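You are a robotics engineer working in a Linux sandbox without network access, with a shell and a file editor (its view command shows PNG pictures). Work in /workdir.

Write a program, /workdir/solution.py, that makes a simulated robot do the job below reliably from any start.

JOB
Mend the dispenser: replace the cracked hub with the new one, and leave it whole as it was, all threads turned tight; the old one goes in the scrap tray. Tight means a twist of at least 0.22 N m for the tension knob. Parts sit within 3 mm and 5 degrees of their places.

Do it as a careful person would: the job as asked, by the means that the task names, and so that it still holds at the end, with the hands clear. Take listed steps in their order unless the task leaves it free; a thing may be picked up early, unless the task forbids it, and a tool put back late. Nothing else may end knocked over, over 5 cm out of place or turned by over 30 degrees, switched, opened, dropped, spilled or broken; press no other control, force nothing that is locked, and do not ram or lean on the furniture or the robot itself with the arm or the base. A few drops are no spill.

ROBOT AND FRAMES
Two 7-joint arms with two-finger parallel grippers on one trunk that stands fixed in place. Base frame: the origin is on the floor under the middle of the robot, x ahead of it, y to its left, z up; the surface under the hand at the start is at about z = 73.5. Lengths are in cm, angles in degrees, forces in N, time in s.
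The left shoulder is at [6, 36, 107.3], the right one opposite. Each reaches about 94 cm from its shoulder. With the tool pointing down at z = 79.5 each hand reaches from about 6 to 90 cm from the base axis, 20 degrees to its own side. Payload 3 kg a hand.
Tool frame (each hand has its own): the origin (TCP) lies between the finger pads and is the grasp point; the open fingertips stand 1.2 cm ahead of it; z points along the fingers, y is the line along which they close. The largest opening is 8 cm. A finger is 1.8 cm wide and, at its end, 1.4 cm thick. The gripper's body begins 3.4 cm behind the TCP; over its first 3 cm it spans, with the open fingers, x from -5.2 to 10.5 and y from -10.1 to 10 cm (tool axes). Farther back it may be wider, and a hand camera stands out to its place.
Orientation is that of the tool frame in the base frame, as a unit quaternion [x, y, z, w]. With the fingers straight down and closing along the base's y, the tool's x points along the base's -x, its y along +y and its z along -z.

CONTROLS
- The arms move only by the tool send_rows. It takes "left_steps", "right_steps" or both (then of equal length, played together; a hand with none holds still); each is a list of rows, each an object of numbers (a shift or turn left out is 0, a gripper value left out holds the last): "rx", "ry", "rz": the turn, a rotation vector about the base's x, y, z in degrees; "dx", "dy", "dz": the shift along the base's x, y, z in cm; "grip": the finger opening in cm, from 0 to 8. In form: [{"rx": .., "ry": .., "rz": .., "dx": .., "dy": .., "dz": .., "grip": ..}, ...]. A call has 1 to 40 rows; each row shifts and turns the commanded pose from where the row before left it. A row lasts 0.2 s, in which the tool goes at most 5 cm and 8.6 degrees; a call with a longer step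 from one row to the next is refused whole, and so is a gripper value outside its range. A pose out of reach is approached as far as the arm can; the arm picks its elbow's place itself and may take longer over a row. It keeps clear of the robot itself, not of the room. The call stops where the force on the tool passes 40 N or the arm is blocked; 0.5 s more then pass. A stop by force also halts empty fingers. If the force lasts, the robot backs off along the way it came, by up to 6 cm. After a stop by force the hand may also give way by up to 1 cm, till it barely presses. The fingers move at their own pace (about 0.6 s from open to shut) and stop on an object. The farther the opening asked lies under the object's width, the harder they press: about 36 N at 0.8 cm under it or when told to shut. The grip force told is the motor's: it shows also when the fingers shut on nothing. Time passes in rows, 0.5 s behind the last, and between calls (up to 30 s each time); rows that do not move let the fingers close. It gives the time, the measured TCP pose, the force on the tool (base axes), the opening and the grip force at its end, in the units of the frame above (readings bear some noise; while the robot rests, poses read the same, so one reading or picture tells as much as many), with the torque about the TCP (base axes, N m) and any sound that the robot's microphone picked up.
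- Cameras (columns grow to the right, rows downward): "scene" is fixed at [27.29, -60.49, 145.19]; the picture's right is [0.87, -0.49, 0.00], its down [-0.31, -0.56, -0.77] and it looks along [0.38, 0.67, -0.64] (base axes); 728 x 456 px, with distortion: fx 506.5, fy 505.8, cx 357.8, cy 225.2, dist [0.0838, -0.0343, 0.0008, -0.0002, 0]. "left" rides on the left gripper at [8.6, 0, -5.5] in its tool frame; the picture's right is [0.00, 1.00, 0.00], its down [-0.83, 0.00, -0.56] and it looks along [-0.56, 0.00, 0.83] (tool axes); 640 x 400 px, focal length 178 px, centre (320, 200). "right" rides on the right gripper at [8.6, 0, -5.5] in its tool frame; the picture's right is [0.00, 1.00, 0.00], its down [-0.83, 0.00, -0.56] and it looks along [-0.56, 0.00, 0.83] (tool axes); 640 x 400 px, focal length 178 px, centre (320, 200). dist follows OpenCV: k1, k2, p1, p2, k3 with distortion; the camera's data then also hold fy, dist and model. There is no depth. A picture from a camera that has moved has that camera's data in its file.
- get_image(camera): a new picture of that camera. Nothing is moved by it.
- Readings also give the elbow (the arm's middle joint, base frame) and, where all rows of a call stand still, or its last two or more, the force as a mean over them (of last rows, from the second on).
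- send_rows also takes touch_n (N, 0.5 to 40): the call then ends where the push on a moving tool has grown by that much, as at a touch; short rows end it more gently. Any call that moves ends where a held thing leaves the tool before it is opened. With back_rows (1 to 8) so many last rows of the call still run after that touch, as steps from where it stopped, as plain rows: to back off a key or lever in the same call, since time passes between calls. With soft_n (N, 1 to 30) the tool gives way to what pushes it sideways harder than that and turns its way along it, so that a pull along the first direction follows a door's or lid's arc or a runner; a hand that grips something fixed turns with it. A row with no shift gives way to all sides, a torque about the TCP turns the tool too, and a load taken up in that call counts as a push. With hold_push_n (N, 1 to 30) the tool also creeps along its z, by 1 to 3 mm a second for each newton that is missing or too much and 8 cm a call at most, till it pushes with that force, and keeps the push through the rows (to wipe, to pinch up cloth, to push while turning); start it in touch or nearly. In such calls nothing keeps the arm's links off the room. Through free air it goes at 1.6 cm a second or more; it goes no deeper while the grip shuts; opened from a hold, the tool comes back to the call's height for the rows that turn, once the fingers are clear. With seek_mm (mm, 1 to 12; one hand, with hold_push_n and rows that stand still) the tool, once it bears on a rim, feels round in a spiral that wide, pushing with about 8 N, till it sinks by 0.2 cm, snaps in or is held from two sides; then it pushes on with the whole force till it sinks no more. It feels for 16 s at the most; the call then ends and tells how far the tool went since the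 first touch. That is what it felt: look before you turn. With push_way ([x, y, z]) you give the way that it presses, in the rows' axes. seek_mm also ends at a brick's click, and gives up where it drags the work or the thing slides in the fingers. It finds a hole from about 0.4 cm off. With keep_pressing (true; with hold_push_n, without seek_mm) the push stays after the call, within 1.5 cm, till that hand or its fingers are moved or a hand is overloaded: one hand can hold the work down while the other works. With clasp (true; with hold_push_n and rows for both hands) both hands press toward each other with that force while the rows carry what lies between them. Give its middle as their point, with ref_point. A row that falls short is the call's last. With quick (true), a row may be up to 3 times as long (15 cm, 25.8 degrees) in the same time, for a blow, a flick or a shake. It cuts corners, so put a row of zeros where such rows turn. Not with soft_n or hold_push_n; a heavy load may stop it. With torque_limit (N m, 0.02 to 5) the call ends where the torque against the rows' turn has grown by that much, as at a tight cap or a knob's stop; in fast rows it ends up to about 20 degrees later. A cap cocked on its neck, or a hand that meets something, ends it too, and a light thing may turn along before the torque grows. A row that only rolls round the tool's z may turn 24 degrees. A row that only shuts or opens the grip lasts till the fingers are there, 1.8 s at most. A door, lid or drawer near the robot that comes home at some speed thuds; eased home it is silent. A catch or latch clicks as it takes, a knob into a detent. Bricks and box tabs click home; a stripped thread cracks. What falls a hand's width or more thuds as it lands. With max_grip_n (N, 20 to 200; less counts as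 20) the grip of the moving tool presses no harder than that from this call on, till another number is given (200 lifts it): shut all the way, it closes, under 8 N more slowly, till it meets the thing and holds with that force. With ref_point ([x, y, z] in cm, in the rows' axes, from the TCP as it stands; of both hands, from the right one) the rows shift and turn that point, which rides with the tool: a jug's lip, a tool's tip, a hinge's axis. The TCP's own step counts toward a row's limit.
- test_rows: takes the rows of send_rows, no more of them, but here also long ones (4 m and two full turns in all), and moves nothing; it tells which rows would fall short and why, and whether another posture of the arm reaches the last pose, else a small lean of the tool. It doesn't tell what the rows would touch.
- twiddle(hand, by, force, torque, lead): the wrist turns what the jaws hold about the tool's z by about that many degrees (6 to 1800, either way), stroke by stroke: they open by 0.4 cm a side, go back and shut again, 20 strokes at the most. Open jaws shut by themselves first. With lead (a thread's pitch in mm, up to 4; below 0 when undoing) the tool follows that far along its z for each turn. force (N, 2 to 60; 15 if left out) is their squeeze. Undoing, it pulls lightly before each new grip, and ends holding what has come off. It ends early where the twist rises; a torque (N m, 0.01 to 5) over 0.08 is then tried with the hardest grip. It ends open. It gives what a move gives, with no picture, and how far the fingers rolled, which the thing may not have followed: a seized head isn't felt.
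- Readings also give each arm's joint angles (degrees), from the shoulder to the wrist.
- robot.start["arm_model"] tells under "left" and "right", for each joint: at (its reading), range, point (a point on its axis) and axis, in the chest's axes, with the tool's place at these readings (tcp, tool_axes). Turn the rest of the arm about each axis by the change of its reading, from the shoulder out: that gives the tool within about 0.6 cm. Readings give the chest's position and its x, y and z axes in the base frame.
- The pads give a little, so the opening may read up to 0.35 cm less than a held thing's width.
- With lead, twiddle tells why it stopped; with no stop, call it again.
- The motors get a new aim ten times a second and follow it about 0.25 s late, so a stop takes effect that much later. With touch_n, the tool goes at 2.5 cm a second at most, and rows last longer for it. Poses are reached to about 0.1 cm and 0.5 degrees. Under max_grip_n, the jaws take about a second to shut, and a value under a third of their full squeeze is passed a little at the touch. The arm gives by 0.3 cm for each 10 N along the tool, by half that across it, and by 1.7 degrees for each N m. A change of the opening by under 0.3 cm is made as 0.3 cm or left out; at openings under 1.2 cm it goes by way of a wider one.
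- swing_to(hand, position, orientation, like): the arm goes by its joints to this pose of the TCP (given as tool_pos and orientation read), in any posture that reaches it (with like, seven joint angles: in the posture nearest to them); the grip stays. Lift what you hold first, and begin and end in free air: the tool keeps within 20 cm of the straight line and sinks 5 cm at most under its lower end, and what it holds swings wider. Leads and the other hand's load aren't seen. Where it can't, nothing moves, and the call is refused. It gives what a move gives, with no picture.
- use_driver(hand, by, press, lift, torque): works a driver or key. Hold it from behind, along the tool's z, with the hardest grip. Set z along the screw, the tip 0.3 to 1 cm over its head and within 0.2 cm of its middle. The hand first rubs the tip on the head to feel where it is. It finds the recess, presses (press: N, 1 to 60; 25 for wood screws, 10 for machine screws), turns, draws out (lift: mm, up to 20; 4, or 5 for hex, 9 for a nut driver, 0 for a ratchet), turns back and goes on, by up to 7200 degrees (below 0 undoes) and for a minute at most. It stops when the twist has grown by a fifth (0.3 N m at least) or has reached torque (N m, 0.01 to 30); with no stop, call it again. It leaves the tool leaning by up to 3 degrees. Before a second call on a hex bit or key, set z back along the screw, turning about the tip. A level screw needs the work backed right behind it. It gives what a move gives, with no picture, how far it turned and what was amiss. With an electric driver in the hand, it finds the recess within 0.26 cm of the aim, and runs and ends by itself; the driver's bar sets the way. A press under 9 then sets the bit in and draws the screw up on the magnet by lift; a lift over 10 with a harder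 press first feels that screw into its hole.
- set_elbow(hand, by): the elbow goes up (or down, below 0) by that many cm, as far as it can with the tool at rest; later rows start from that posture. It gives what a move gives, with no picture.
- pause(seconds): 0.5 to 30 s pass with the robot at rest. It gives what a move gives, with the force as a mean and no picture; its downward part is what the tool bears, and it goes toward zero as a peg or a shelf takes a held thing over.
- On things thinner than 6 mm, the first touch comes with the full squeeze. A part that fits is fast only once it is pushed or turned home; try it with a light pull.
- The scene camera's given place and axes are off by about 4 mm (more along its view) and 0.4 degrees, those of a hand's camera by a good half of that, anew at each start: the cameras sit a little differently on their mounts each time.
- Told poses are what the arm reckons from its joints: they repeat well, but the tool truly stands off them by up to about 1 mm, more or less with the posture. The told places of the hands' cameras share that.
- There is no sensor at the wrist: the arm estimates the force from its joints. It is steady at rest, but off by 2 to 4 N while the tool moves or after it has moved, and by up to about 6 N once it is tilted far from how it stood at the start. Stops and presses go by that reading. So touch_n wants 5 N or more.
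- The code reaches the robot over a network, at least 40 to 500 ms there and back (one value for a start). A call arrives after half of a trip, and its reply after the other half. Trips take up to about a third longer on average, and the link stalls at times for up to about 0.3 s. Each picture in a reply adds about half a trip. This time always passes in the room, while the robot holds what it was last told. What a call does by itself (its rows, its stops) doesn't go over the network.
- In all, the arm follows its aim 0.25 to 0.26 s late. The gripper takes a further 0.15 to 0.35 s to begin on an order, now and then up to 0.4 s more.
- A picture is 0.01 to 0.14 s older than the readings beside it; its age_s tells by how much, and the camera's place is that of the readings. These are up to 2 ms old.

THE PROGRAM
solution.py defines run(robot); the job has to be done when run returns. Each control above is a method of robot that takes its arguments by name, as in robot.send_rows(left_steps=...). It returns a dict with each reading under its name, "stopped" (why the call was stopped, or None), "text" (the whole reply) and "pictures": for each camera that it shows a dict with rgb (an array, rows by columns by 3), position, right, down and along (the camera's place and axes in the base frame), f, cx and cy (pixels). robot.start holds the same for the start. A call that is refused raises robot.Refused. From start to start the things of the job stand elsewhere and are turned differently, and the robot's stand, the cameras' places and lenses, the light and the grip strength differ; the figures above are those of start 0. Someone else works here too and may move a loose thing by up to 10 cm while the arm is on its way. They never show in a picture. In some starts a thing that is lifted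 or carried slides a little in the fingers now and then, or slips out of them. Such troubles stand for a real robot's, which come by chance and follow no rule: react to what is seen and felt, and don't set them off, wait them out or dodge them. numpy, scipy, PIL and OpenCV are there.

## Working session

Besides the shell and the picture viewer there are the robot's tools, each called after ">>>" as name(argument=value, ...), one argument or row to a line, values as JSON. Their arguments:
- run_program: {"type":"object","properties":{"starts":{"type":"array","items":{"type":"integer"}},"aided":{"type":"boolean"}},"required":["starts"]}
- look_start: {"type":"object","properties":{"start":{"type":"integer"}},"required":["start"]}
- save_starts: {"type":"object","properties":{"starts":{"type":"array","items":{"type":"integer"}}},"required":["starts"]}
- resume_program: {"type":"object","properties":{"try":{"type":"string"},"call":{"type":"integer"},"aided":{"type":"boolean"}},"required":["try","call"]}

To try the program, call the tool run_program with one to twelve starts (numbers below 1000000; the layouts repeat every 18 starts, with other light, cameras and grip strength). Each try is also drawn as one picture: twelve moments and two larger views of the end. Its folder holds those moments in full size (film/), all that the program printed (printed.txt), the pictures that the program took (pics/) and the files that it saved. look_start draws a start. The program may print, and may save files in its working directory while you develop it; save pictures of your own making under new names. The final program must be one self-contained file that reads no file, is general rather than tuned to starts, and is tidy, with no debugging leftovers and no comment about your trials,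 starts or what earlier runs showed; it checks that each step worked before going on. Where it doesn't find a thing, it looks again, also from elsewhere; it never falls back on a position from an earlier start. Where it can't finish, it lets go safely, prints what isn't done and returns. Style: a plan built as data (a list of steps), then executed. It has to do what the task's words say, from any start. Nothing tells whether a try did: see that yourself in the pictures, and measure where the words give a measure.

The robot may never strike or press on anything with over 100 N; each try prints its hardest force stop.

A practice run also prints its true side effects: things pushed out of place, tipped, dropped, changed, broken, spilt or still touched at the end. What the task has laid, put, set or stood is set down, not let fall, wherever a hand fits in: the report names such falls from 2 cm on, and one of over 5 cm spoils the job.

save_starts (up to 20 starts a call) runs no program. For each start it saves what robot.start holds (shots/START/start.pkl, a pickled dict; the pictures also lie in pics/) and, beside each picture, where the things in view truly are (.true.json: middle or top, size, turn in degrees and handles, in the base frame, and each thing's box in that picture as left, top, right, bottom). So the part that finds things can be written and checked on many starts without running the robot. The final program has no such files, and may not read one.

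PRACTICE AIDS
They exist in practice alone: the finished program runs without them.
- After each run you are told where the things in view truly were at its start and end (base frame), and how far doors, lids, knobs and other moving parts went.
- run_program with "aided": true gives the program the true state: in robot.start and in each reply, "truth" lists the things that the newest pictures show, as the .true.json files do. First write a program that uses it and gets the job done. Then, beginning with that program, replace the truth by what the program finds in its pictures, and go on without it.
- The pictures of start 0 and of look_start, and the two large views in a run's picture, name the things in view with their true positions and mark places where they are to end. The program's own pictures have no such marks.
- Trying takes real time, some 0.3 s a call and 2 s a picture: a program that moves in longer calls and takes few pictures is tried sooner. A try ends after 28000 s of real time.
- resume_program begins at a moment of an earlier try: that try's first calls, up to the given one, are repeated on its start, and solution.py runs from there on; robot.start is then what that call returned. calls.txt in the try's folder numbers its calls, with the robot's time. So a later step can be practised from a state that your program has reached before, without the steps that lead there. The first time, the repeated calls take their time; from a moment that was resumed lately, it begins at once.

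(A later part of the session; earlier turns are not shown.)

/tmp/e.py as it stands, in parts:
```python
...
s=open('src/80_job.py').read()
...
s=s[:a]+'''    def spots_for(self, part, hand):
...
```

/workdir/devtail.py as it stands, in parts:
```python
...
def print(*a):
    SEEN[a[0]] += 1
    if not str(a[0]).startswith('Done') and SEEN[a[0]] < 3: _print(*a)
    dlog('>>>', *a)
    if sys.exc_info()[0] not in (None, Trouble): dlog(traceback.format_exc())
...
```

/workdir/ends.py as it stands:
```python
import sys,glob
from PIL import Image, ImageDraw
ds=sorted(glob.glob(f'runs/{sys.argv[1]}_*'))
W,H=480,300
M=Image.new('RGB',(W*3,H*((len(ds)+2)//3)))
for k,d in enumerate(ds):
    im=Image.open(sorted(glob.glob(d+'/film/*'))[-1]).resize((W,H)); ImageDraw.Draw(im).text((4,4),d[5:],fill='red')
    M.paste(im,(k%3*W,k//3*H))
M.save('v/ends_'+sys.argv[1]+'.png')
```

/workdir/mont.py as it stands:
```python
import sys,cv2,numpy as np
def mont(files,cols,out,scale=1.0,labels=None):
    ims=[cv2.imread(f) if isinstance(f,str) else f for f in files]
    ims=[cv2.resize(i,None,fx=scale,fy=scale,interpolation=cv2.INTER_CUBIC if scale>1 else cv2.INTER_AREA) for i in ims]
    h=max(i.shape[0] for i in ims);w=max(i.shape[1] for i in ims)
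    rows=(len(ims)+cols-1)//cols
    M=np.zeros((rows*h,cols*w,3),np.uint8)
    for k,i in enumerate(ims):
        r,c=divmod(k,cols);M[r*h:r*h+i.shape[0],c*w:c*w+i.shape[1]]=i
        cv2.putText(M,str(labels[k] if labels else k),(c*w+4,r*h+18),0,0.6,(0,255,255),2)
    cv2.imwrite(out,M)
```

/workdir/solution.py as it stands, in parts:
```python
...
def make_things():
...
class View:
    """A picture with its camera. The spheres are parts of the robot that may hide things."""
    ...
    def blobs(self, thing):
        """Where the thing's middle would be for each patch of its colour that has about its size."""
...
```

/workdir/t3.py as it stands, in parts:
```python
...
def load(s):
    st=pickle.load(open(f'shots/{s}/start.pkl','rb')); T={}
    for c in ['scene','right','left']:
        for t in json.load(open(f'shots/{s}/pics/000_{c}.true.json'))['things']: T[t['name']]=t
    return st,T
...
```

View /workdir/v/ends_027.png

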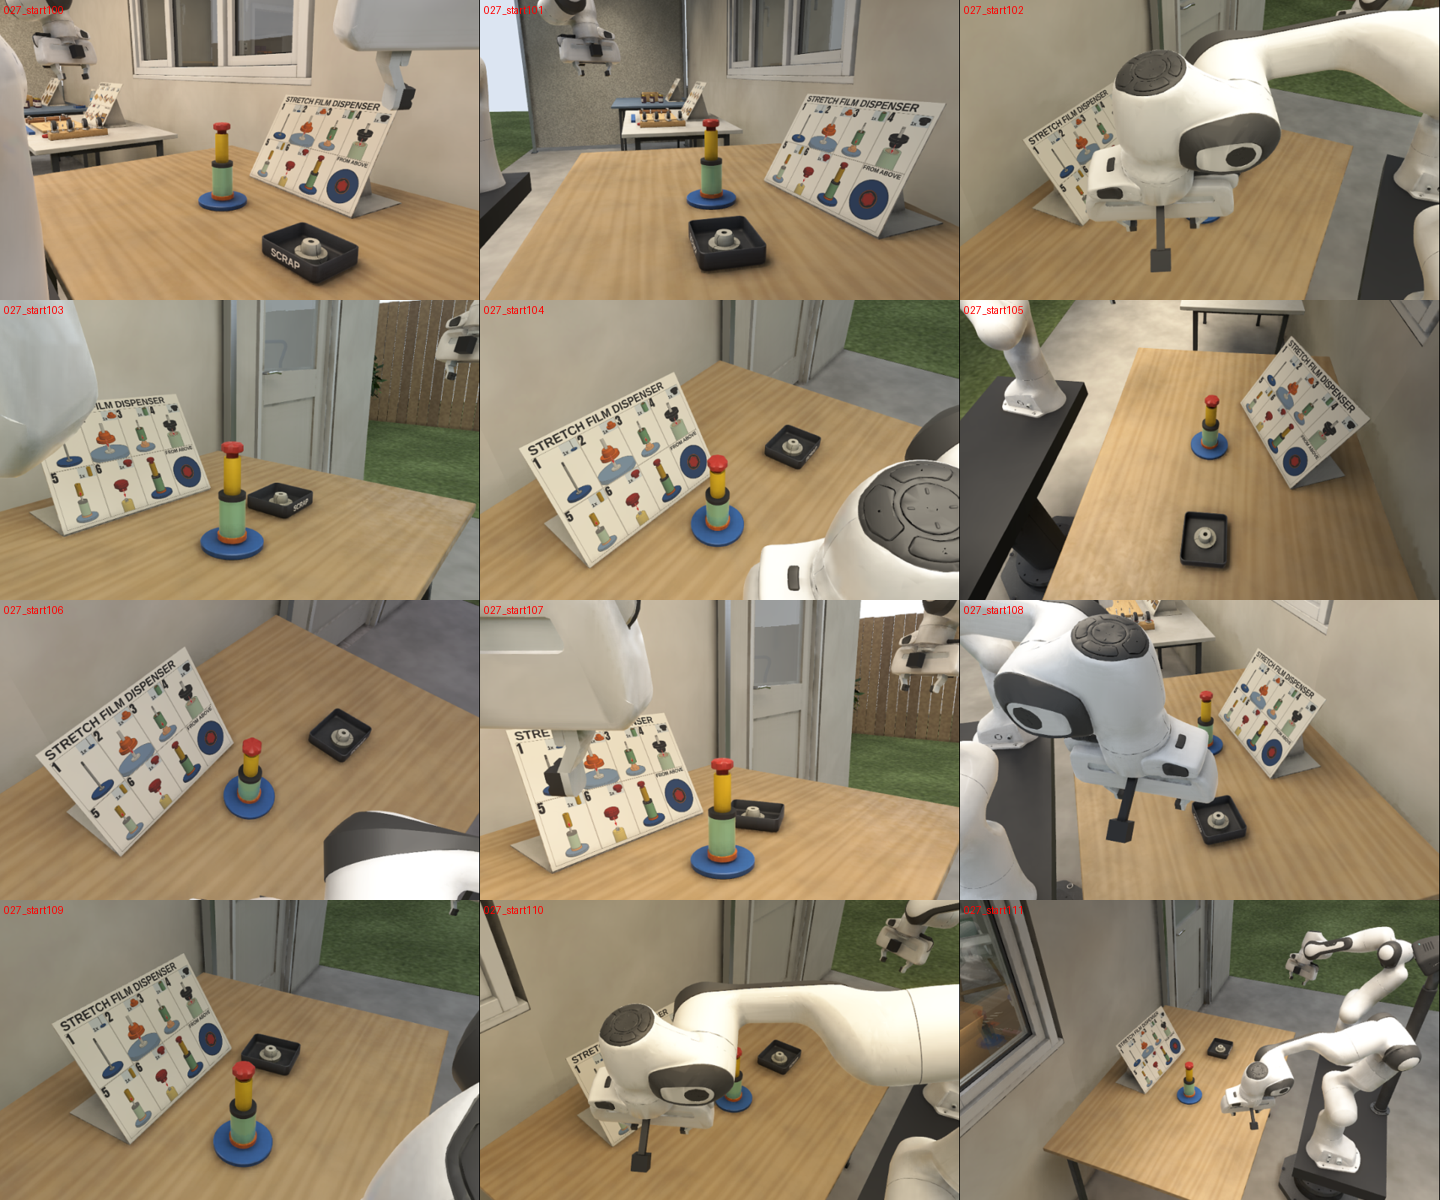

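>>> run_program(
  starts=[112,113,114,115,116,117,5021,23456,70003,314159,600613,987654],
)

```text
start 112: the program ran to its end; ended at 785 s after 252 calls; force stops 0; side effects: none; picture: runs/028_start112/film.png
truly, at the start (base frame, cm): dispenser foot middle [55.7, 17.2, 83.3], turned -76.0 degrees; hub middle [72.7, 7.3, 75.0], turned -128.0 degrees; green film roll middle [55.7, 17.2, 80.0], turned -76.0 degrees; black roll plug middle [55.7, 17.2, 83.3], turned -76.0 degrees; dispenser grip middle [55.7, 17.2, 88.5], turned -76.0 degrees; tension knob middle [55.7, 17.2, 93.6], turned -76.0 degrees; cracked hub middle [55.7, 17.2, 76.7], turned -76.0 degrees; scrap top [58.8, -5.5, 73.9], turned 167.0 degrees; scrap tray middle [58.8, -5.5, 75.2], turned 167.0 degrees
truly, at the end (base frame, cm): dispenser foot middle [55.6, 17.1, 83.3], turned -72.0 degrees; hub middle [55.7, 17.1, 76.7], turned -123.0 degrees; green film roll middle [55.7, 17.1, 80.0], turned -78.0 degrees; black roll plug middle [55.7, 17.1, 83.3], turned -38.0 degrees; dispenser grip middle [55.6, 17.1, 88.5], turned -117.0 degrees; tension knob middle [55.6, 17.1, 93.6], turned 161.0 degrees; cracked hub middle [59.0, -5.2, 75.4], turned -105.0 degrees; scrap top [58.8, -5.5, 73.9], turned 167.0 degrees
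Done: find the things on the table.
Done: check the cameras.
Done: undo the knob and put it aside.
While trying to lift off the grip: the grip has slipped out of the jaws.
Done: lift off the grip.
Done: lift off the roll with its plug.
Done: put the cracked hub in the scrap tray.
Done: fit the new hub.
While trying to fit the roll: the roll has slid in the jaws.
Done: fit the roll.
Done: fit the plug.
Done: fit the grip.
Done: screw the knob on tight.
Done: lift the empty hands clear.
Done: put down what is still held.
Done: take the hands away.

start 113: the program ran to its end; ended at 865 s after 262 calls; force stops 0; side effects: none; picture: runs/028_start113/film.png
truly, at the start (base frame, cm): dispenser foot middle [80.2, 32.2, 83.3], turned -134.0 degrees; hub middle [79.5, 13.2, 75.0], turned 175.0 degrees; green film roll middle [80.2, 32.2, 80.0], turned -134.0 degrees; black roll plug middle [80.2, 32.2, 83.3], turned -134.0 degrees; dispenser grip middle [80.2, 32.2, 88.5], turned -134.0 degrees; tension knob middle [80.2, 32.2, 93.6], turned -134.0 degrees; cracked hub middle [80.2, 32.2, 76.7], turned -134.0 degrees; scrap top [85.7, -7.2, 73.9], turned 62.0 degrees
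truly, at the end (base frame, cm): dispenser foot middle [80.2, 32.1, 83.3], turned -132.0 degrees; hub middle [80.2, 32.1, 76.7], turned -154.0 degrees; green film roll middle [80.3, 32.0, 80.0], turned -80.0 degrees; black roll plug middle [80.2, 32.1, 83.3], turned -33.0 degrees; dispenser grip middle [80.2, 32.1, 88.5], turned -24.0 degrees; tension knob middle [80.2, 32.1, 93.6], turned 102.0 degrees; cracked hub middle [85.2, -7.5, 75.4], turned -131.0 degrees; scrap top [85.7, -7.2, 73.9], turned 62.0 degrees
Done: find the things on the table.
Done: check the cameras.
Done: undo the knob and put it aside.
Done: lift off the grip.
Done: lift off the roll with its plug.
Done: put the cracked hub in the scrap tray.
Done: fit the new hub.
Done: fit the roll.
Done: fit the plug.
Done: fit the grip.
While trying to screw the knob on tight: the left arm met something on its way to the knob.
The knob has been moved.
While trying to screw the knob on tight: things are no longer where the move was planned for.
Done: screw the knob on tight.
Done: lift the empty hands clear.
Done: put down what is still held.
Done: take the hands away.

start 114: the program ran to its end; ended at 865 s after 297 calls; force stops 0; side effects: none; picture: runs/028_start114/film.png
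truly, at the start (base frame, cm): dispenser foot middle [72.2, 19.6, 83.3], turned -145.0 degrees; hub middle [75.6, -0.4, 75.0], turned -158.0 degrees; green film roll middle [72.2, 19.6, 80.0], turned -145.0 degrees; black roll plug middle [72.2, 19.6, 83.3], turned -145.0 degrees; dispenser grip middle [72.2, 19.6, 88.5], turned -145.0 degrees; tension knob middle [72.2, 19.6, 93.6], turned -145.0 degrees; cracked hub middle [72.2, 19.6, 76.7], turned -145.0 degrees; scrap top [66.0, -16.0, 73.9], turned -90.0 degrees; scrap tray middle [66.0, -16.0, 75.2], turned -90.0 degrees
truly, at the end (base frame, cm): dispenser foot middle [72.2, 19.5, 83.3], turned -140.0 degrees; hub middle [72.2, 19.6, 76.7], turned -101.0 degrees; green film roll middle [72.1, 19.6, 80.0], turned -135.0 degrees; black roll plug middle [72.2, 19.6, 83.3], turned -77.0 degrees; dispenser grip middle [72.2, 19.6, 88.5], turned -30.0 degrees; tension knob middle [72.2, 19.5, 93.6], turned 167.0 degrees; cracked hub middle [66.1, -16.9, 75.4], turned -146.0 degrees; scrap top [66.0, -16.0, 73.9], turned -90.0 degrees
Done: find the things on the table.
The new hub has been moved.
While trying to check the cameras: things were moved while the cameras were being checked.
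Done: check the cameras.
While trying to undo the knob and put it aside: the knob has slipped out of the jaws.
Done: undo the knob and put it aside.
The new hub has been moved.
While trying to lift off the grip: things are no longer where the move was planned for.
Done: lift off the grip.
Done: lift off the roll with its plug.
Done: put the cracked hub in the scrap tray.
Done: fit the new hub.
Done: fit the roll.
Done: fit the plug.
Done: fit the grip.
While trying to screw the knob on tight: the left arm does not find the knob where it was.
Done: screw the knob on tight.
Done: lift the empty hands clear.
Done: put down what is still held.
Done: take the hands away.

start 115: the program ran to its end; ended at 663 s after 220 calls; force stops 0; side effects: none; picture: runs/028_start115/film.png
truly, at the start (base frame, cm): dispenser foot middle [64.2, 13.0, 83.3], turned -104.0 degrees; hub middle [79.3, 23.0, 75.0], turned 151.0 degrees; green film roll middle [64.2, 13.0, 80.0], turned -104.0 degrees; black roll plug middle [64.2, 13.0, 83.3], turned -104.0 degrees; dispenser grip middle [64.2, 13.0, 88.5], turned -104.0 degrees; tension knob middle [64.2, 13.0, 93.6], turned -104.0 degrees; cracked hub middle [64.2, 13.0, 76.7], turned -104.0 degrees; scrap top [66.0, -11.0, 73.9], turned -90.0 degrees; scrap tray middle [66.0, -11.0, 75.2], turned -90.0 degrees
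truly, at the end (base frame, cm): dispenser foot middle [64.2, 13.0, 83.3], turned -103.0 degrees; hub middle [64.2, 13.0, 76.7], turned 121.0 degrees; green film roll middle [64.2, 12.9, 80.0], turned -157.0 degrees; black roll plug middle [64.2, 12.9, 83.3], turned -116.0 degrees; dispenser grip middle [64.2, 12.9, 88.5], turned -7.0 degrees; tension knob middle [64.2, 13.0, 93.6], turned -44.0 degrees; cracked hub middle [66.2, -10.7, 75.4], turned -104.0 degrees; scrap top [66.0, -11.0, 73.9], turned -90.0 degrees
Done: find the things on the table.
Done: check the cameras.
Done: undo the knob and put it aside.
Done: lift off the grip.
Done: lift off the roll with its plug.
Done: put the cracked hub in the scrap tray.
Done: fit the new hub.
Done: fit the roll.
Done: fit the plug.
Done: fit the grip.
Done: screw the knob on tight.
Done: lift the empty hands clear.
Done: put down what is still held.
Done: take the hands away.

start 116: the program ran to its end; ended at 861 s after 258 calls; force stops 0; side effects: none; picture: runs/028_start116/film.png
truly, at the start (base frame, cm): dispenser foot middle [68.7, 19.6, 83.3], turned -71.0 degrees; hub middle [79.2, -0.1, 75.0], turned 38.0 degrees; green film roll middle [68.7, 19.6, 80.0], turned -71.0 degrees; black roll plug middle [68.7, 19.6, 83.3], turned -71.0 degrees; dispenser grip middle [68.7, 19.6, 88.5], turned -71.0 degrees; tension knob middle [68.7, 19.6, 93.6], turned -71.0 degrees; cracked hub middle [68.7, 19.6, 76.7], turned -71.0 degrees; scrap top [71.0, -16.0, 73.9], turned -90.0 degrees; scrap tray middle [71.0, -16.0, 75.2], turned -90.0 degrees
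truly, at the end (base frame, cm): dispenser foot middle [68.8, 19.5, 83.3], turned -70.0 degrees; hub middle [68.9, 19.5, 76.7], turned 53.0 degrees; green film roll middle [68.9, 19.5, 80.0], turned -123.0 degrees; black roll plug middle [68.8, 19.5, 83.3], turned -82.0 degrees; dispenser grip middle [68.8, 19.5, 88.5], turned 38.0 degrees; tension knob middle [68.8, 19.5, 93.6], turned 163.0 degrees; cracked hub middle [70.7, -16.0, 75.4], turned -95.0 degrees; scrap top [71.0, -16.0, 73.9], turned -90.0 degrees
Done: find the things on the table.
Done: check the cameras.
Done: undo the knob and put it aside.
Done: lift off the grip.
Done: lift off the roll with its plug.
Done: put the cracked hub in the scrap tray.
Done: fit the new hub.
Done: fit the roll.
Done: fit the plug.
Done: fit the grip.
While trying to screw the knob on tight: the left arm does not find the knob where it was.
Done: screw the knob on tight.
Done: lift the empty hands clear.
Done: put down what is still held.
Done: take the hands away.

start 117: the program ran to its end; ended at 787 s after 277 calls; force stops 0; side effects: none; picture: runs/028_start117/film.png
truly, at the start (base frame, cm): dispenser foot middle [69.6, 21.2, 83.3], turned -121.0 degrees; hub middle [78.0, 6.6, 75.0], turned -13.0 degrees; green film roll middle [69.6, 21.2, 80.0], turned -121.0 degrees; black roll plug middle [69.6, 21.2, 83.3], turned -121.0 degrees; dispenser grip middle [69.6, 21.2, 88.5], turned -121.0 degrees; tension knob middle [69.6, 21.2, 93.6], turned -121.0 degrees; cracked hub middle [69.6, 21.2, 76.7], turned -121.0 degrees; scrap top [66.0, -11.0, 73.9], turned -90.0 degrees; scrap tray middle [66.0, -11.0, 75.2], turned -90.0 degrees
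truly, at the end (base frame, cm): dispenser foot middle [69.5, 21.2, 83.3], turned -121.0 degrees; hub middle [69.6, 21.1, 76.7], turned 31.0 degrees; green film roll middle [69.6, 21.1, 80.0], turned -115.0 degrees; black roll plug middle [69.6, 21.2, 83.3], turned -73.0 degrees; dispenser grip middle [69.5, 21.2, 88.5], turned -18.0 degrees; tension knob middle [69.5, 21.2, 93.6], turned 119.0 degrees; cracked hub middle [65.7, -11.2, 75.4], turned -126.0 degrees; scrap top [66.0, -11.0, 73.9], turned -90.0 degrees
Done: find the things on the table.
Done: check the cameras.
Done: undo the knob and put it aside.
Done: lift off the grip.
Done: lift off the roll with its plug.
While trying to put the cracked hub in the scrap tray: the cracked hub has slipped out of the jaws.
Done: put the cracked hub in the scrap tray.
Done: fit the new hub.
Done: fit the roll.
Done: fit the plug.
While trying to fit the grip: the grip has slipped out of the jaws.
Done: fit the grip.
Done: screw the knob on tight.
Done: lift the empty hands clear.
Done: put down what is still held.
Done: take the hands away.

start 5021: the program ran to its end; ended at 716 s after 219 calls; force stops 0; side effects: none; picture: runs/028_start5021/film.png
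truly, at the start (base frame, cm): dispenser foot middle [58.5, 6.0, 83.3], turned -84.0 degrees; hub middle [71.4, 2.4, 75.0], turned 49.0 degrees; green film roll middle [58.5, 6.0, 80.0], turned -84.0 degrees; black roll plug middle [58.5, 6.0, 83.3], turned -84.0 degrees; dispenser grip middle [58.5, 6.0, 88.5], turned -84.0 degrees; tension knob middle [58.5, 6.0, 93.6], turned -84.0 degrees; cracked hub middle [58.5, 6.0, 76.7], turned -84.0 degrees; scrap top [65.3, -16.6, 73.9], turned 21.0 degrees; scrap tray middle [65.3, -16.6, 75.2], turned 21.0 degrees
truly, at the end (base frame, cm): dispenser foot middle [58.5, 5.9, 83.3], turned -83.0 degrees; hub middle [58.5, 6.0, 76.7], turned 35.0 degrees; green film roll middle [58.5, 5.9, 80.0], turned -134.0 degrees; black roll plug middle [58.5, 5.9, 83.3], turned -99.0 degrees; dispenser grip middle [58.5, 6.0, 88.5], turned -2.0 degrees; tension knob middle [58.5, 5.9, 93.6], turned -33.0 degrees; cracked hub middle [65.5, -16.1, 75.4], turned -77.0 degrees; scrap top [65.3, -16.6, 73.9], turned 21.0 degrees
Done: find the things on the table.
Done: check the cameras.
Done: undo the knob and put it aside.
Done: lift off the grip.
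Done: lift off the roll with its plug.
Done: put the cracked hub in the scrap tray.
Done: fit the new hub.
Done: fit the roll.
Done: fit the plug.
Done: fit the grip.
Done: screw the knob on tight.
Done: lift the empty hands clear.
Done: put down what is still held.
Done: take the hands away.

start 23456: the program ran to its end; ended at 737 s after 239 calls; force stops 0; side effects: none; picture: runs/028_start23456/film.png
truly, at the start (base frame, cm): dispenser foot middle [63.7, 6.6, 83.3], turned -17.0 degrees; hub middle [78.3, -8.4, 75.0], turned 43.0 degrees; green film roll middle [63.7, 6.6, 80.0], turned -17.0 degrees; black roll plug middle [63.7, 6.6, 83.3], turned -17.0 degrees; dispenser grip middle [63.7, 6.6, 88.5], turned -17.0 degrees; tension knob middle [63.7, 6.6, 93.6], turned -17.0 degrees; cracked hub middle [63.7, 6.6, 76.7], turned -17.0 degrees; scrap top [61.0, -21.0, 73.9], turned -90.0 degrees; scrap tray middle [61.0, -21.0, 75.2], turned -90.0 degrees
truly, at the end (base frame, cm): dispenser foot middle [63.6, 6.6, 83.3], turned -17.0 degrees; hub middle [63.7, 6.6, 76.7], turned 12.0 degrees; green film roll middle [63.7, 6.5, 80.0], turned -42.0 degrees; black roll plug middle [63.6, 6.6, 83.3], turned 1.0 degrees; dispenser grip middle [63.6, 6.6, 88.5], turned 63.0 degrees; tension knob middle [63.6, 6.6, 93.6], turned 39.0 degrees; cracked hub middle [60.3, -20.7, 75.4], turned -24.0 degrees; scrap top [61.0, -21.0, 73.9], turned -90.0 degrees
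Done: find the things on the table.
Done: check the cameras.
Done: undo the knob and put it aside.
Done: lift off the grip.
Done: lift off the roll with its plug.
Done: put the cracked hub in the scrap tray.
Done: fit the new hub.
Done: fit the roll.
Done: fit the plug.
Done: fit the grip.
Done: screw the knob on tight.
Done: lift the empty hands clear.
Done: put down what is still held.
Done: take the hands away.

start 70003: the program ran to its end; ended at 759 s after 255 calls; force stops 0; side effects: none; picture: runs/028_start70003/film.png
truly, at the start (base frame, cm): dispenser foot middle [67.1, 19.6, 83.3], turned -117.0 degrees; hub middle [74.8, 3.6, 75.0], turned -174.0 degrees; green film roll middle [67.1, 19.6, 80.0], turned -117.0 degrees; black roll plug middle [67.1, 19.6, 83.3], turned -117.0 degrees; dispenser grip middle [67.1, 19.6, 88.5], turned -117.0 degrees; tension knob middle [67.1, 19.6, 93.6], turned -117.0 degrees; cracked hub middle [67.1, 19.6, 76.7], turned -117.0 degrees; scrap top [74.8, -11.3, 73.9], turned 5.0 degrees; scrap tray middle [74.8, -11.3, 75.2], turned 5.0 degrees
truly, at the end (base frame, cm): dispenser foot middle [67.1, 19.6, 83.3], turned -118.0 degrees; hub middle [67.0, 19.5, 76.7], turned -174.0 degrees; green film roll middle [67.0, 19.5, 80.0], turned -113.0 degrees; black roll plug middle [67.0, 19.5, 83.3], turned -60.0 degrees; dispenser grip middle [67.0, 19.6, 88.5], turned -9.0 degrees; tension knob middle [67.1, 19.6, 93.6], turned -60.0 degrees; cracked hub middle [74.8, -12.6, 75.4], turned -146.0 degrees; scrap top [74.8, -11.3, 73.9], turned 5.0 degrees
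Done: find the things on the table.
Done: check the cameras.
Done: undo the knob and put it aside.
Done: lift off the grip.
Done: lift off the roll with its plug.
Done: put the cracked hub in the scrap tray.
Done: fit the new hub.
Done: fit the roll.
Done: fit the plug.
Done: fit the grip.
Done: screw the knob on tight.
Done: lift the empty hands clear.
Done: put down what is still held.
Done: take the hands away.

start 314159: the program ran to its end; ended at 738 s after 245 calls; force stops 0; side effects: none; picture: runs/028_start314159/film.png
truly, at the start (base frame, cm): dispenser foot middle [80.2, 32.2, 83.3], turned -134.0 degrees; hub middle [79.5, 13.2, 75.0], turned 175.0 degrees; green film roll middle [80.2, 32.2, 80.0], turned -134.0 degrees; black roll plug middle [80.2, 32.2, 83.3], turned -134.0 degrees; dispenser grip middle [80.2, 32.2, 88.5], turned -134.0 degrees; tension knob middle [80.2, 32.2, 93.6], turned -134.0 degrees; cracked hub middle [80.2, 32.2, 76.7], turned -134.0 degrees; scrap top [85.7, -7.2, 73.9], turned 62.0 degrees; scrap tray middle [85.7, -7.2, 75.2], turned 62.0 degrees
truly, at the end (base frame, cm): dispenser foot middle [80.2, 32.1, 83.3], turned -136.0 degrees; hub middle [80.2, 32.0, 76.7], turned -172.0 degrees; green film roll middle [80.2, 32.0, 80.0], turned -85.0 degrees; black roll plug middle [80.2, 32.0, 83.3], turned -44.0 degrees; dispenser grip middle [80.2, 32.0, 88.5], turned -27.0 degrees; tension knob middle [80.2, 32.1, 93.6], turned -79.0 degrees; cracked hub middle [84.8, -7.7, 75.4], turned 164.0 degrees; scrap top [85.7, -7.2, 73.9], turned 62.0 degrees
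Done: find the things on the table.
Done: check the cameras.
Done: undo the knob and put it aside.
Done: lift off the grip.
Done: lift off the roll with its plug.
While trying to put the cracked hub in the scrap tray: the cracked hub did not stay where it was put.
Done: put the cracked hub in the scrap tray.
Done: fit the new hub.
Done: fit the roll.
Done: fit the plug.
Done: fit the grip.
Done: screw the knob on tight.
Done: lift the empty hands clear.
Done: put down what is still held.
Done: take the hands away.

start 600613: the program ran to its end; ended at 669 s after 220 calls; force stops 0; side effects: none; picture: runs/028_start600613/film.png
truly, at the start (base frame, cm): dispenser foot middle [64.2, 13.0, 83.3], turned -104.0 degrees; hub middle [79.3, 23.0, 75.0], turned 151.0 degrees; green film roll middle [64.2, 13.0, 80.0], turned -104.0 degrees; black roll plug middle [64.2, 13.0, 83.3], turned -104.0 degrees; dispenser grip middle [64.2, 13.0, 88.5], turned -104.0 degrees; tension knob middle [64.2, 13.0, 93.6], turned -104.0 degrees; cracked hub middle [64.2, 13.0, 76.7], turned -104.0 degrees; scrap top [66.0, -11.0, 73.9], turned -90.0 degrees; scrap tray middle [66.0, -11.0, 75.2], turned -90.0 degrees
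truly, at the end (base frame, cm): dispenser foot middle [64.2, 12.9, 83.3], turned -105.0 degrees; hub middle [64.1, 12.9, 76.7], turned 135.0 degrees; green film roll middle [64.1, 12.8, 80.0], turned 50.0 degrees; black roll plug middle [64.1, 12.9, 83.3], turned 94.0 degrees; dispenser grip middle [64.2, 13.0, 88.5], turned -4.0 degrees; tension knob middle [64.2, 12.9, 93.6], turned -42.0 degrees; cracked hub middle [66.2, -10.8, 75.4], turned -132.0 degrees; scrap top [66.0, -11.0, 73.9], turned -90.0 degrees
Done: find the things on the table.
Done: check the cameras.
Done: undo the knob and put it aside.
Done: lift off the grip.
Done: lift off the roll with its plug.
Done: put the cracked hub in the scrap tray.
Done: fit the new hub.
Done: fit the roll.
Done: fit the plug.
Done: fit the grip.
Done: screw the knob on tight.
Done: lift the empty hands clear.
Done: put down what is still held.
Done: take the hands away.

start 987654: the program ran to its end; ended at 730 s after 219 calls; force stops 0; side effects: none; picture: runs/028_start987654/film.png
truly, at the start (base frame, cm): dispenser foot middle [64.2, 8.3, 83.3], turned -99.0 degrees; hub middle [85.5, 19.0, 75.0], turned 138.0 degrees; green film roll middle [64.2, 8.3, 80.0], turned -99.0 degrees; black roll plug middle [64.2, 8.3, 83.3], turned -99.0 degrees; dispenser grip middle [64.2, 8.3, 88.5], turned -99.0 degrees; tension knob middle [64.2, 8.3, 93.6], turned -99.0 degrees; cracked hub middle [64.2, 8.3, 76.7], turned -99.0 degrees; scrap top [66.0, -16.0, 73.9], turned -90.0 degrees; scrap tray middle [66.0, -16.0, 75.2], turned -90.0 degrees
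truly, at the end (base frame, cm): dispenser foot middle [64.2, 8.4, 83.3], turned -97.0 degrees; hub middle [64.1, 8.4, 76.7], turned 78.0 degrees; green film roll middle [64.0, 8.3, 80.0], turned -137.0 degrees; black roll plug middle [64.1, 8.3, 83.3], turned -94.0 degrees; dispenser grip middle [64.2, 8.4, 88.5], turned -1.0 degrees; tension knob middle [64.2, 8.4, 93.6], turned -37.0 degrees; cracked hub middle [65.9, -16.2, 75.4], turned -103.0 degrees; scrap top [66.0, -16.0, 73.9], turned -90.0 degrees
Done: find the things on the table.
Done: check the cameras.
Done: undo the knob and put it aside.
Done: lift off the grip.
Done: lift off the roll with its plug.
Done: put the cracked hub in the scrap tray.
Done: fit the new hub.
Done: fit the roll.
Done: fit the plug.
Done: fit the grip.
Done: screw the knob on tight.
Done: lift the empty hands clear.
Done: put down what is still held.
Done: take the hands away.
```

```bash
cd /workdir; python3 ends.py 028; sed -n '196,240p' runs/028_start113/calls.txt | tr '\n' ';' | cut -c1-1500; echo; ls runs/028_start113/pics | grep png | tail -28 | tr '\n' ' '; echo; sed -n '108,140p' runs/028_start314159/calls.txt | tr '\n' ';'; ls runs/028_start314159/pics | grep png | sed -n '36,60p' | tr '\n' ' '; cat mm.py
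```

```text
196 591.6 s send_rows;197 592.1 s get_image;198 592.8 s get_image;199 594.9 s send_rows;200 595.2 s get_image;201 596.9 s send_rows;202 600.2 s send_rows;203 603.8 s send_rows;204 606.4 s send_rows;205 607.9 s send_rows;206 609.9 s send_rows;207 610.3 s get_image;208 613.1 s send_rows;209 615.9 s swing_to;210 616.3 s get_image;211 616.9 s get_image;212 620.2 s send_rows;213 620.6 s get_image;214 623.8 s send_rows;215 625.3 s send_rows;216 626.8 s send_rows;217 630.7 s send_rows;218 633.6 s swing_to;219 634.0 s get_image;220 634.7 s get_image;221 642.4 s send_rows;222 648.0 s swing_to;223 650.6 s send_rows;224 651.0 s get_image;225 654.3 s send_rows;226 661.2 s swing_to;227 663.7 s send_rows;228 664.1 s get_image;229 677.3 s send_rows;230 679.9 s swing_to;231 680.3 s get_image;232 680.9 s get_image;233 684.1 s send_rows;234 684.5 s get_image;235 687.6 s send_rows;236 689.9 s send_rows;237 692.1 s send_rows;238 694.0 s send_rows;239 694.4 s get_image;240 701.0 s send_rows;

202_left.png 206_left.png 207_scene.png 209_left.png 214_left.png 216_left.png 217_scene.png 219_left.png 220_scene.png 222_left.png 229_left.png 232_left.png 233_scene.png 235_left.png 241_left.png 242_scene.png 246_left.png 250_left.png 254_left.png 255_scene.png 257_left.png 262_left.png 264_left.png 265_scene.png 267_left.png 268_scene.png 270_left.png 284_left.png 
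108 386.3 s get_image;109 389.0 s send_rows;110 389.0 s get_image;111 391.7 s send_rows;112 393.4 s send_rows;113 395.2 s send_rows;114 396.7 s send_rows;115 396.8 s get_image;116 404.0 s send_rows;117 404.0 s get_image;118 404.1 s get_image;119 406.6 s send_rows;120 409.3 s send_rows;121 410.3 s send_rows;122 412.2 s send_rows;123 412.2 s get_image;124 413.5 s send_rows;125 416.7 s send_rows;126 416.8 s get_image;127 416.9 s get_image;128 417.0 s get_image;129 423.8 s swing_to;130 427.2 s swing_to;131 427.2 s get_image;132 427.3 s get_image;133 430.4 s send_rows;134 430.5 s get_image;135 432.9 s send_rows;136 434.9 s send_rows;137 436.7 s send_rows;138 438.3 s send_rows;139 438.3 s get_image;140 442.9 s send_rows;117_scene.png 122_left.png 127_right.png 128_scene.png 130_right.png 135_right.png 137_right.png 138_scene.png 143_right.png 146_scene.png 147_left.png 148_right.png 151_left.png 152_scene.png 154_left.png 159_left.png 161_left.png 162_scene.png 164_left.png 165_scene.png 167_left.png 174_left.png 178_left.png 179_scene.png 181_left.png # montage over several runs: mm.py "[(run,n),...]" cols scale
from rl import *
from mont import mont
items=eval(sys.argv[1]); cache={}
ims=[]
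for r,n in items:
    if r not in cache: cache[r]=load_log(r)[1]
    im=np.ascontiguousarray(cache[r](n).rgb[...,::-1].astype(np.uint8)); ims.append(cv2.resize(im,(640,345)) if im.shape[1]!=640 else im)
mont(ims,int(sys.argv[2]),'v/z.png',float(sys.argv[3]),[f'{r[-2:]}#{n}' for r,n in items])
```

View /workdir/v/ends_028.png

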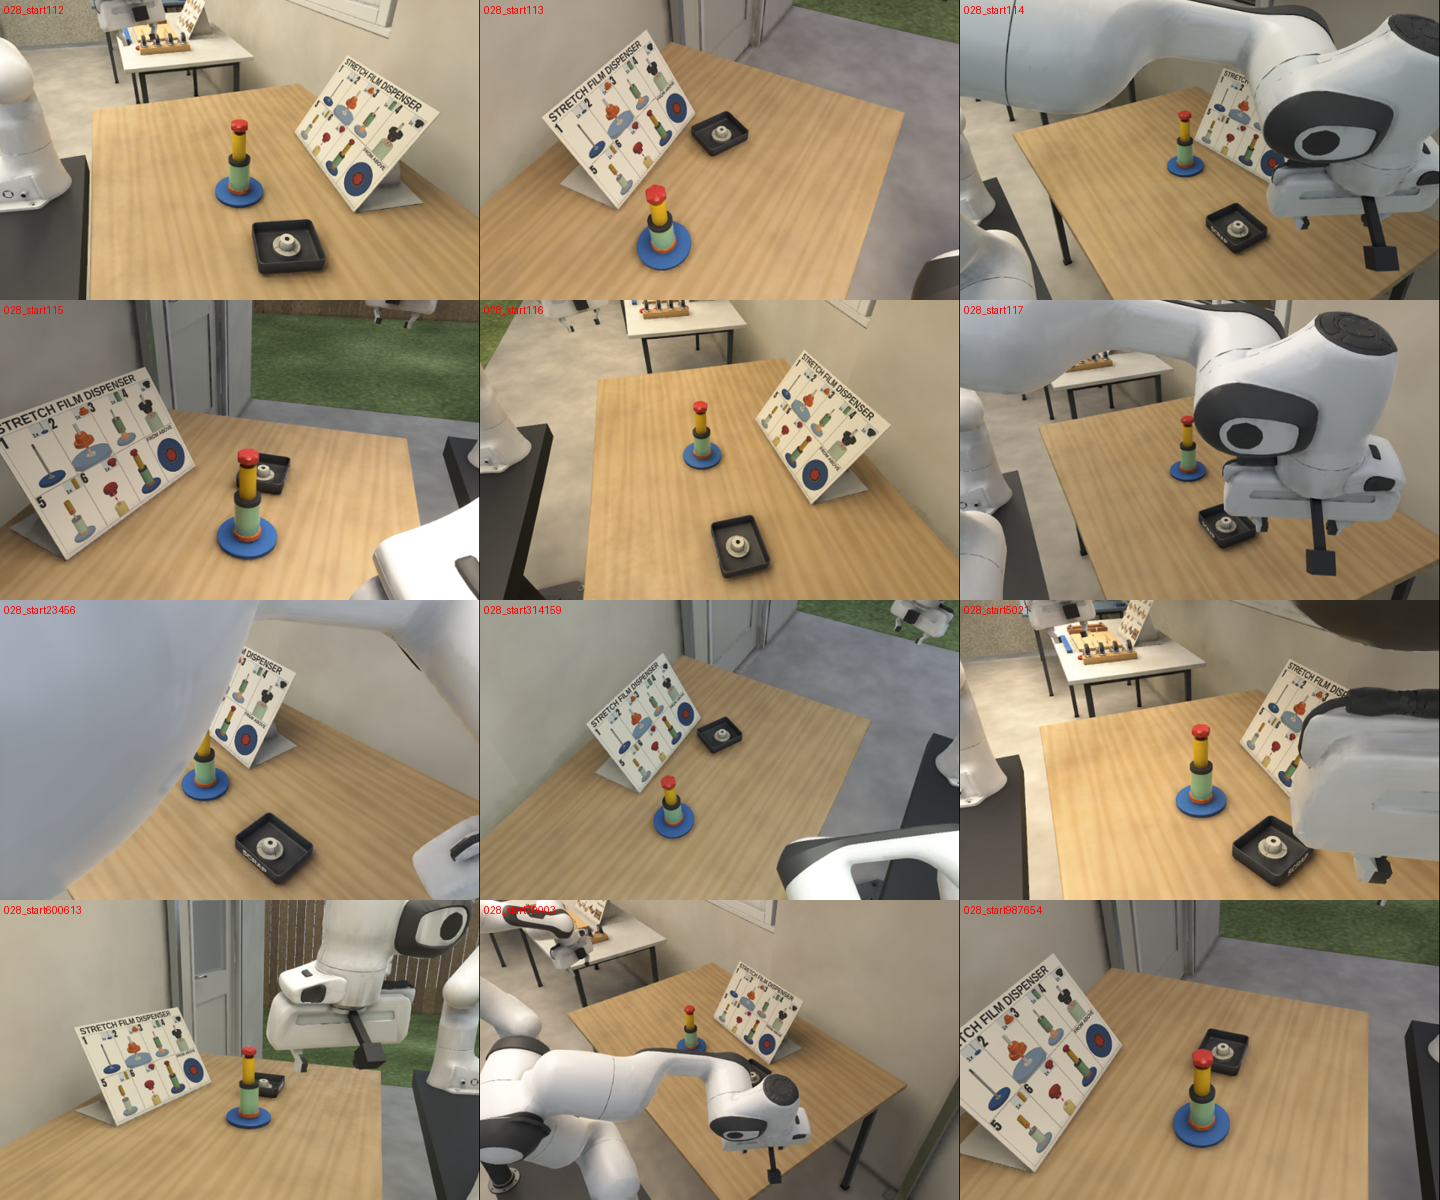

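```bash
cd /workdir; cat > pm.py <<'E'
import sys,glob
from PIL import Image, ImageDraw
items=eval(sys.argv[1]); cols=int(sys.argv[2]); W,H=480,300
M=Image.new('RGB',(W*cols,H*((len(items)+cols-1)//cols)))
for k,(r,n) in enumerate(items):
    f=glob.glob(f'runs/{r}/pics/{n:03d}_*.png')[0]
    im=Image.open(f).convert('RGB').resize((W,H)); ImageDraw.Draw(im).text((4,4),r[9:]+' '+f.split('/')[-1],fill='red')
    M.paste(im,(k%cols*W,k//cols*H))
M.save('v/z.png')
E
python3 pm.py "[('028_start113',n) for n in (216,217,219,220,222,229,232,235,241)]+[('028_start314159',n) for n in (143,146,148)]" 3
```

```text
(no output)
```

View /workdir/v/z.png

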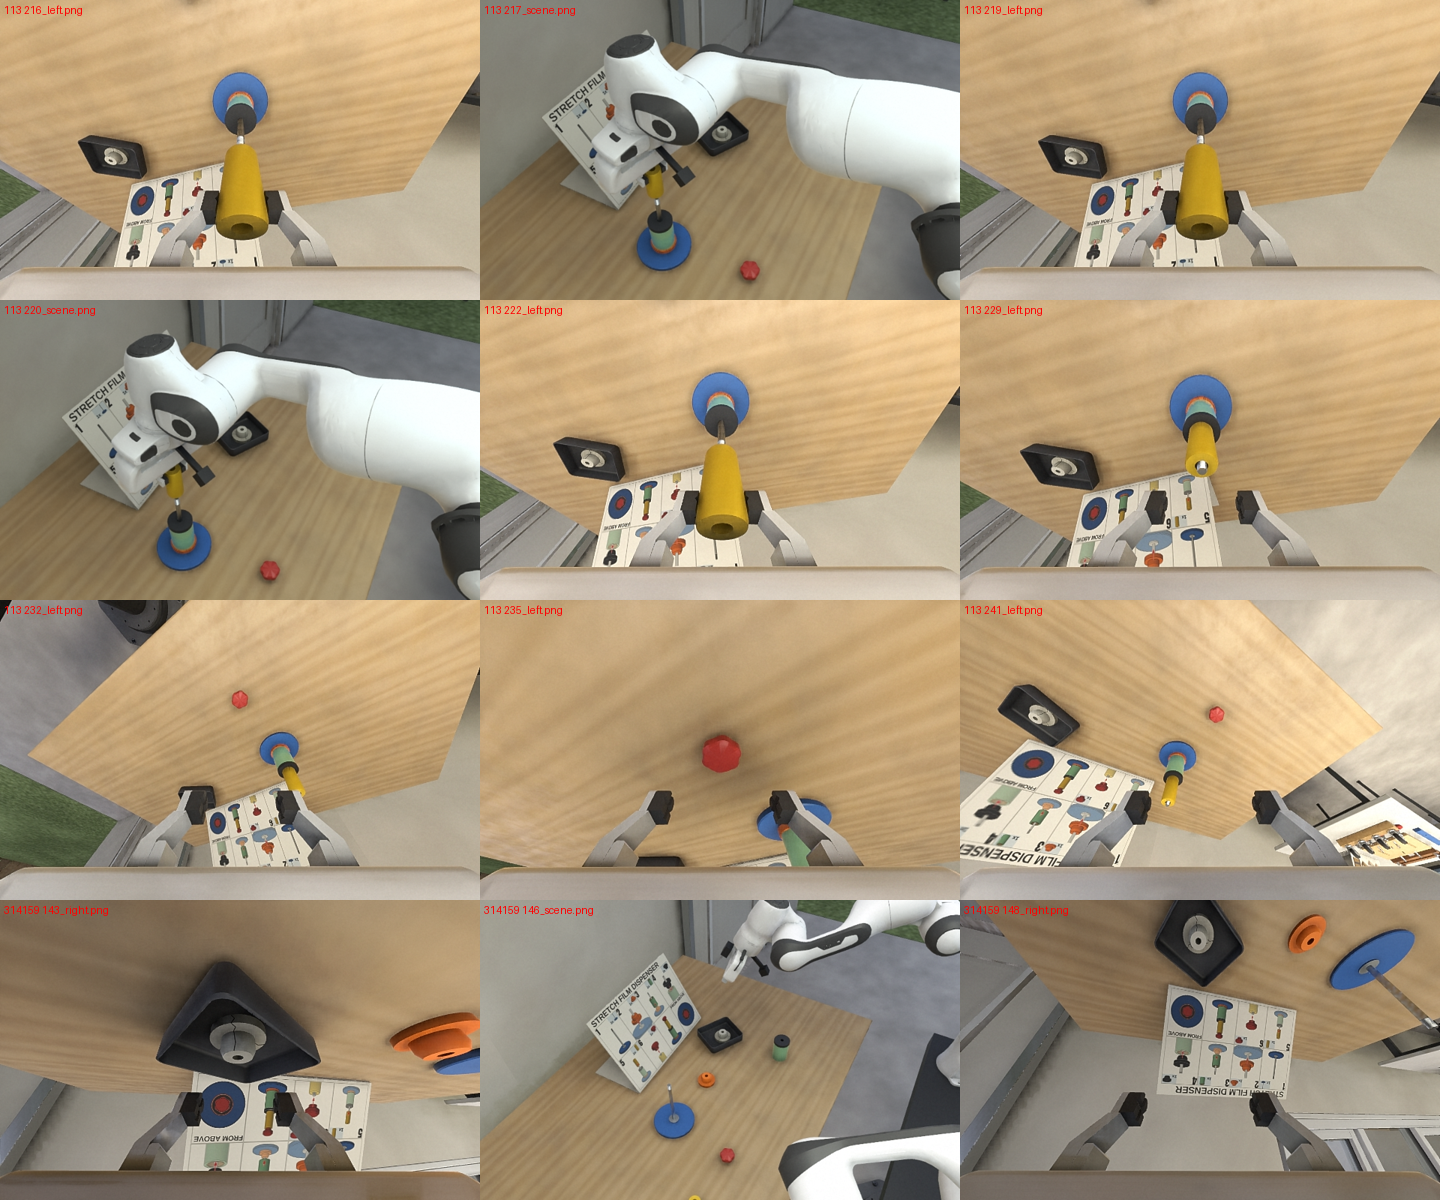

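```bash
cd /workdir; python3 - <<'E'
import json,numpy as np,cv2
import importlib.util
sp=importlib.util.spec_from_file_location('s','solution.py'); s=importlib.util.module_from_spec(sp); sp.loader.exec_module(s)
for n,c in((220,'scene'),(232,'left'),(233,'scene'),(235,'left'),(241,'left'),(242,'scene'),(246,'left'),(250,'left'),(254,'left'),(257,'left')):
    p=json.load(open(f'runs/028_start113/pics/{n}_{c}.json')); p['rgb']=cv2.imread(f'runs/028_start113/pics/{n}_{c}.png')[...,::-1]
    v=s.View(p,c,np.zeros((0,4))); k=s.make_things()['knob']
    print(n,c,[b[:2].round(1).tolist() for b in v.blobs(k) if b[0]<80][:2])
E
```

```text
220 scene [[58.6, 29.2]]
232 left [[59.3, 28.9]]
233 scene [[58.6, 29.2]]
235 left [[59.6, 28.9]]
241 left [[60.4, 35.4], [62.6, 158.8]]
242 scene [[59.9, 35.1]]
246 left [[59.9, 34.7]]
250 left [[60.1, 35.4]]
254 left [[60.4, 35.3], [62.7, 159.2]]
257 left [[60.5, 35.5]]
```

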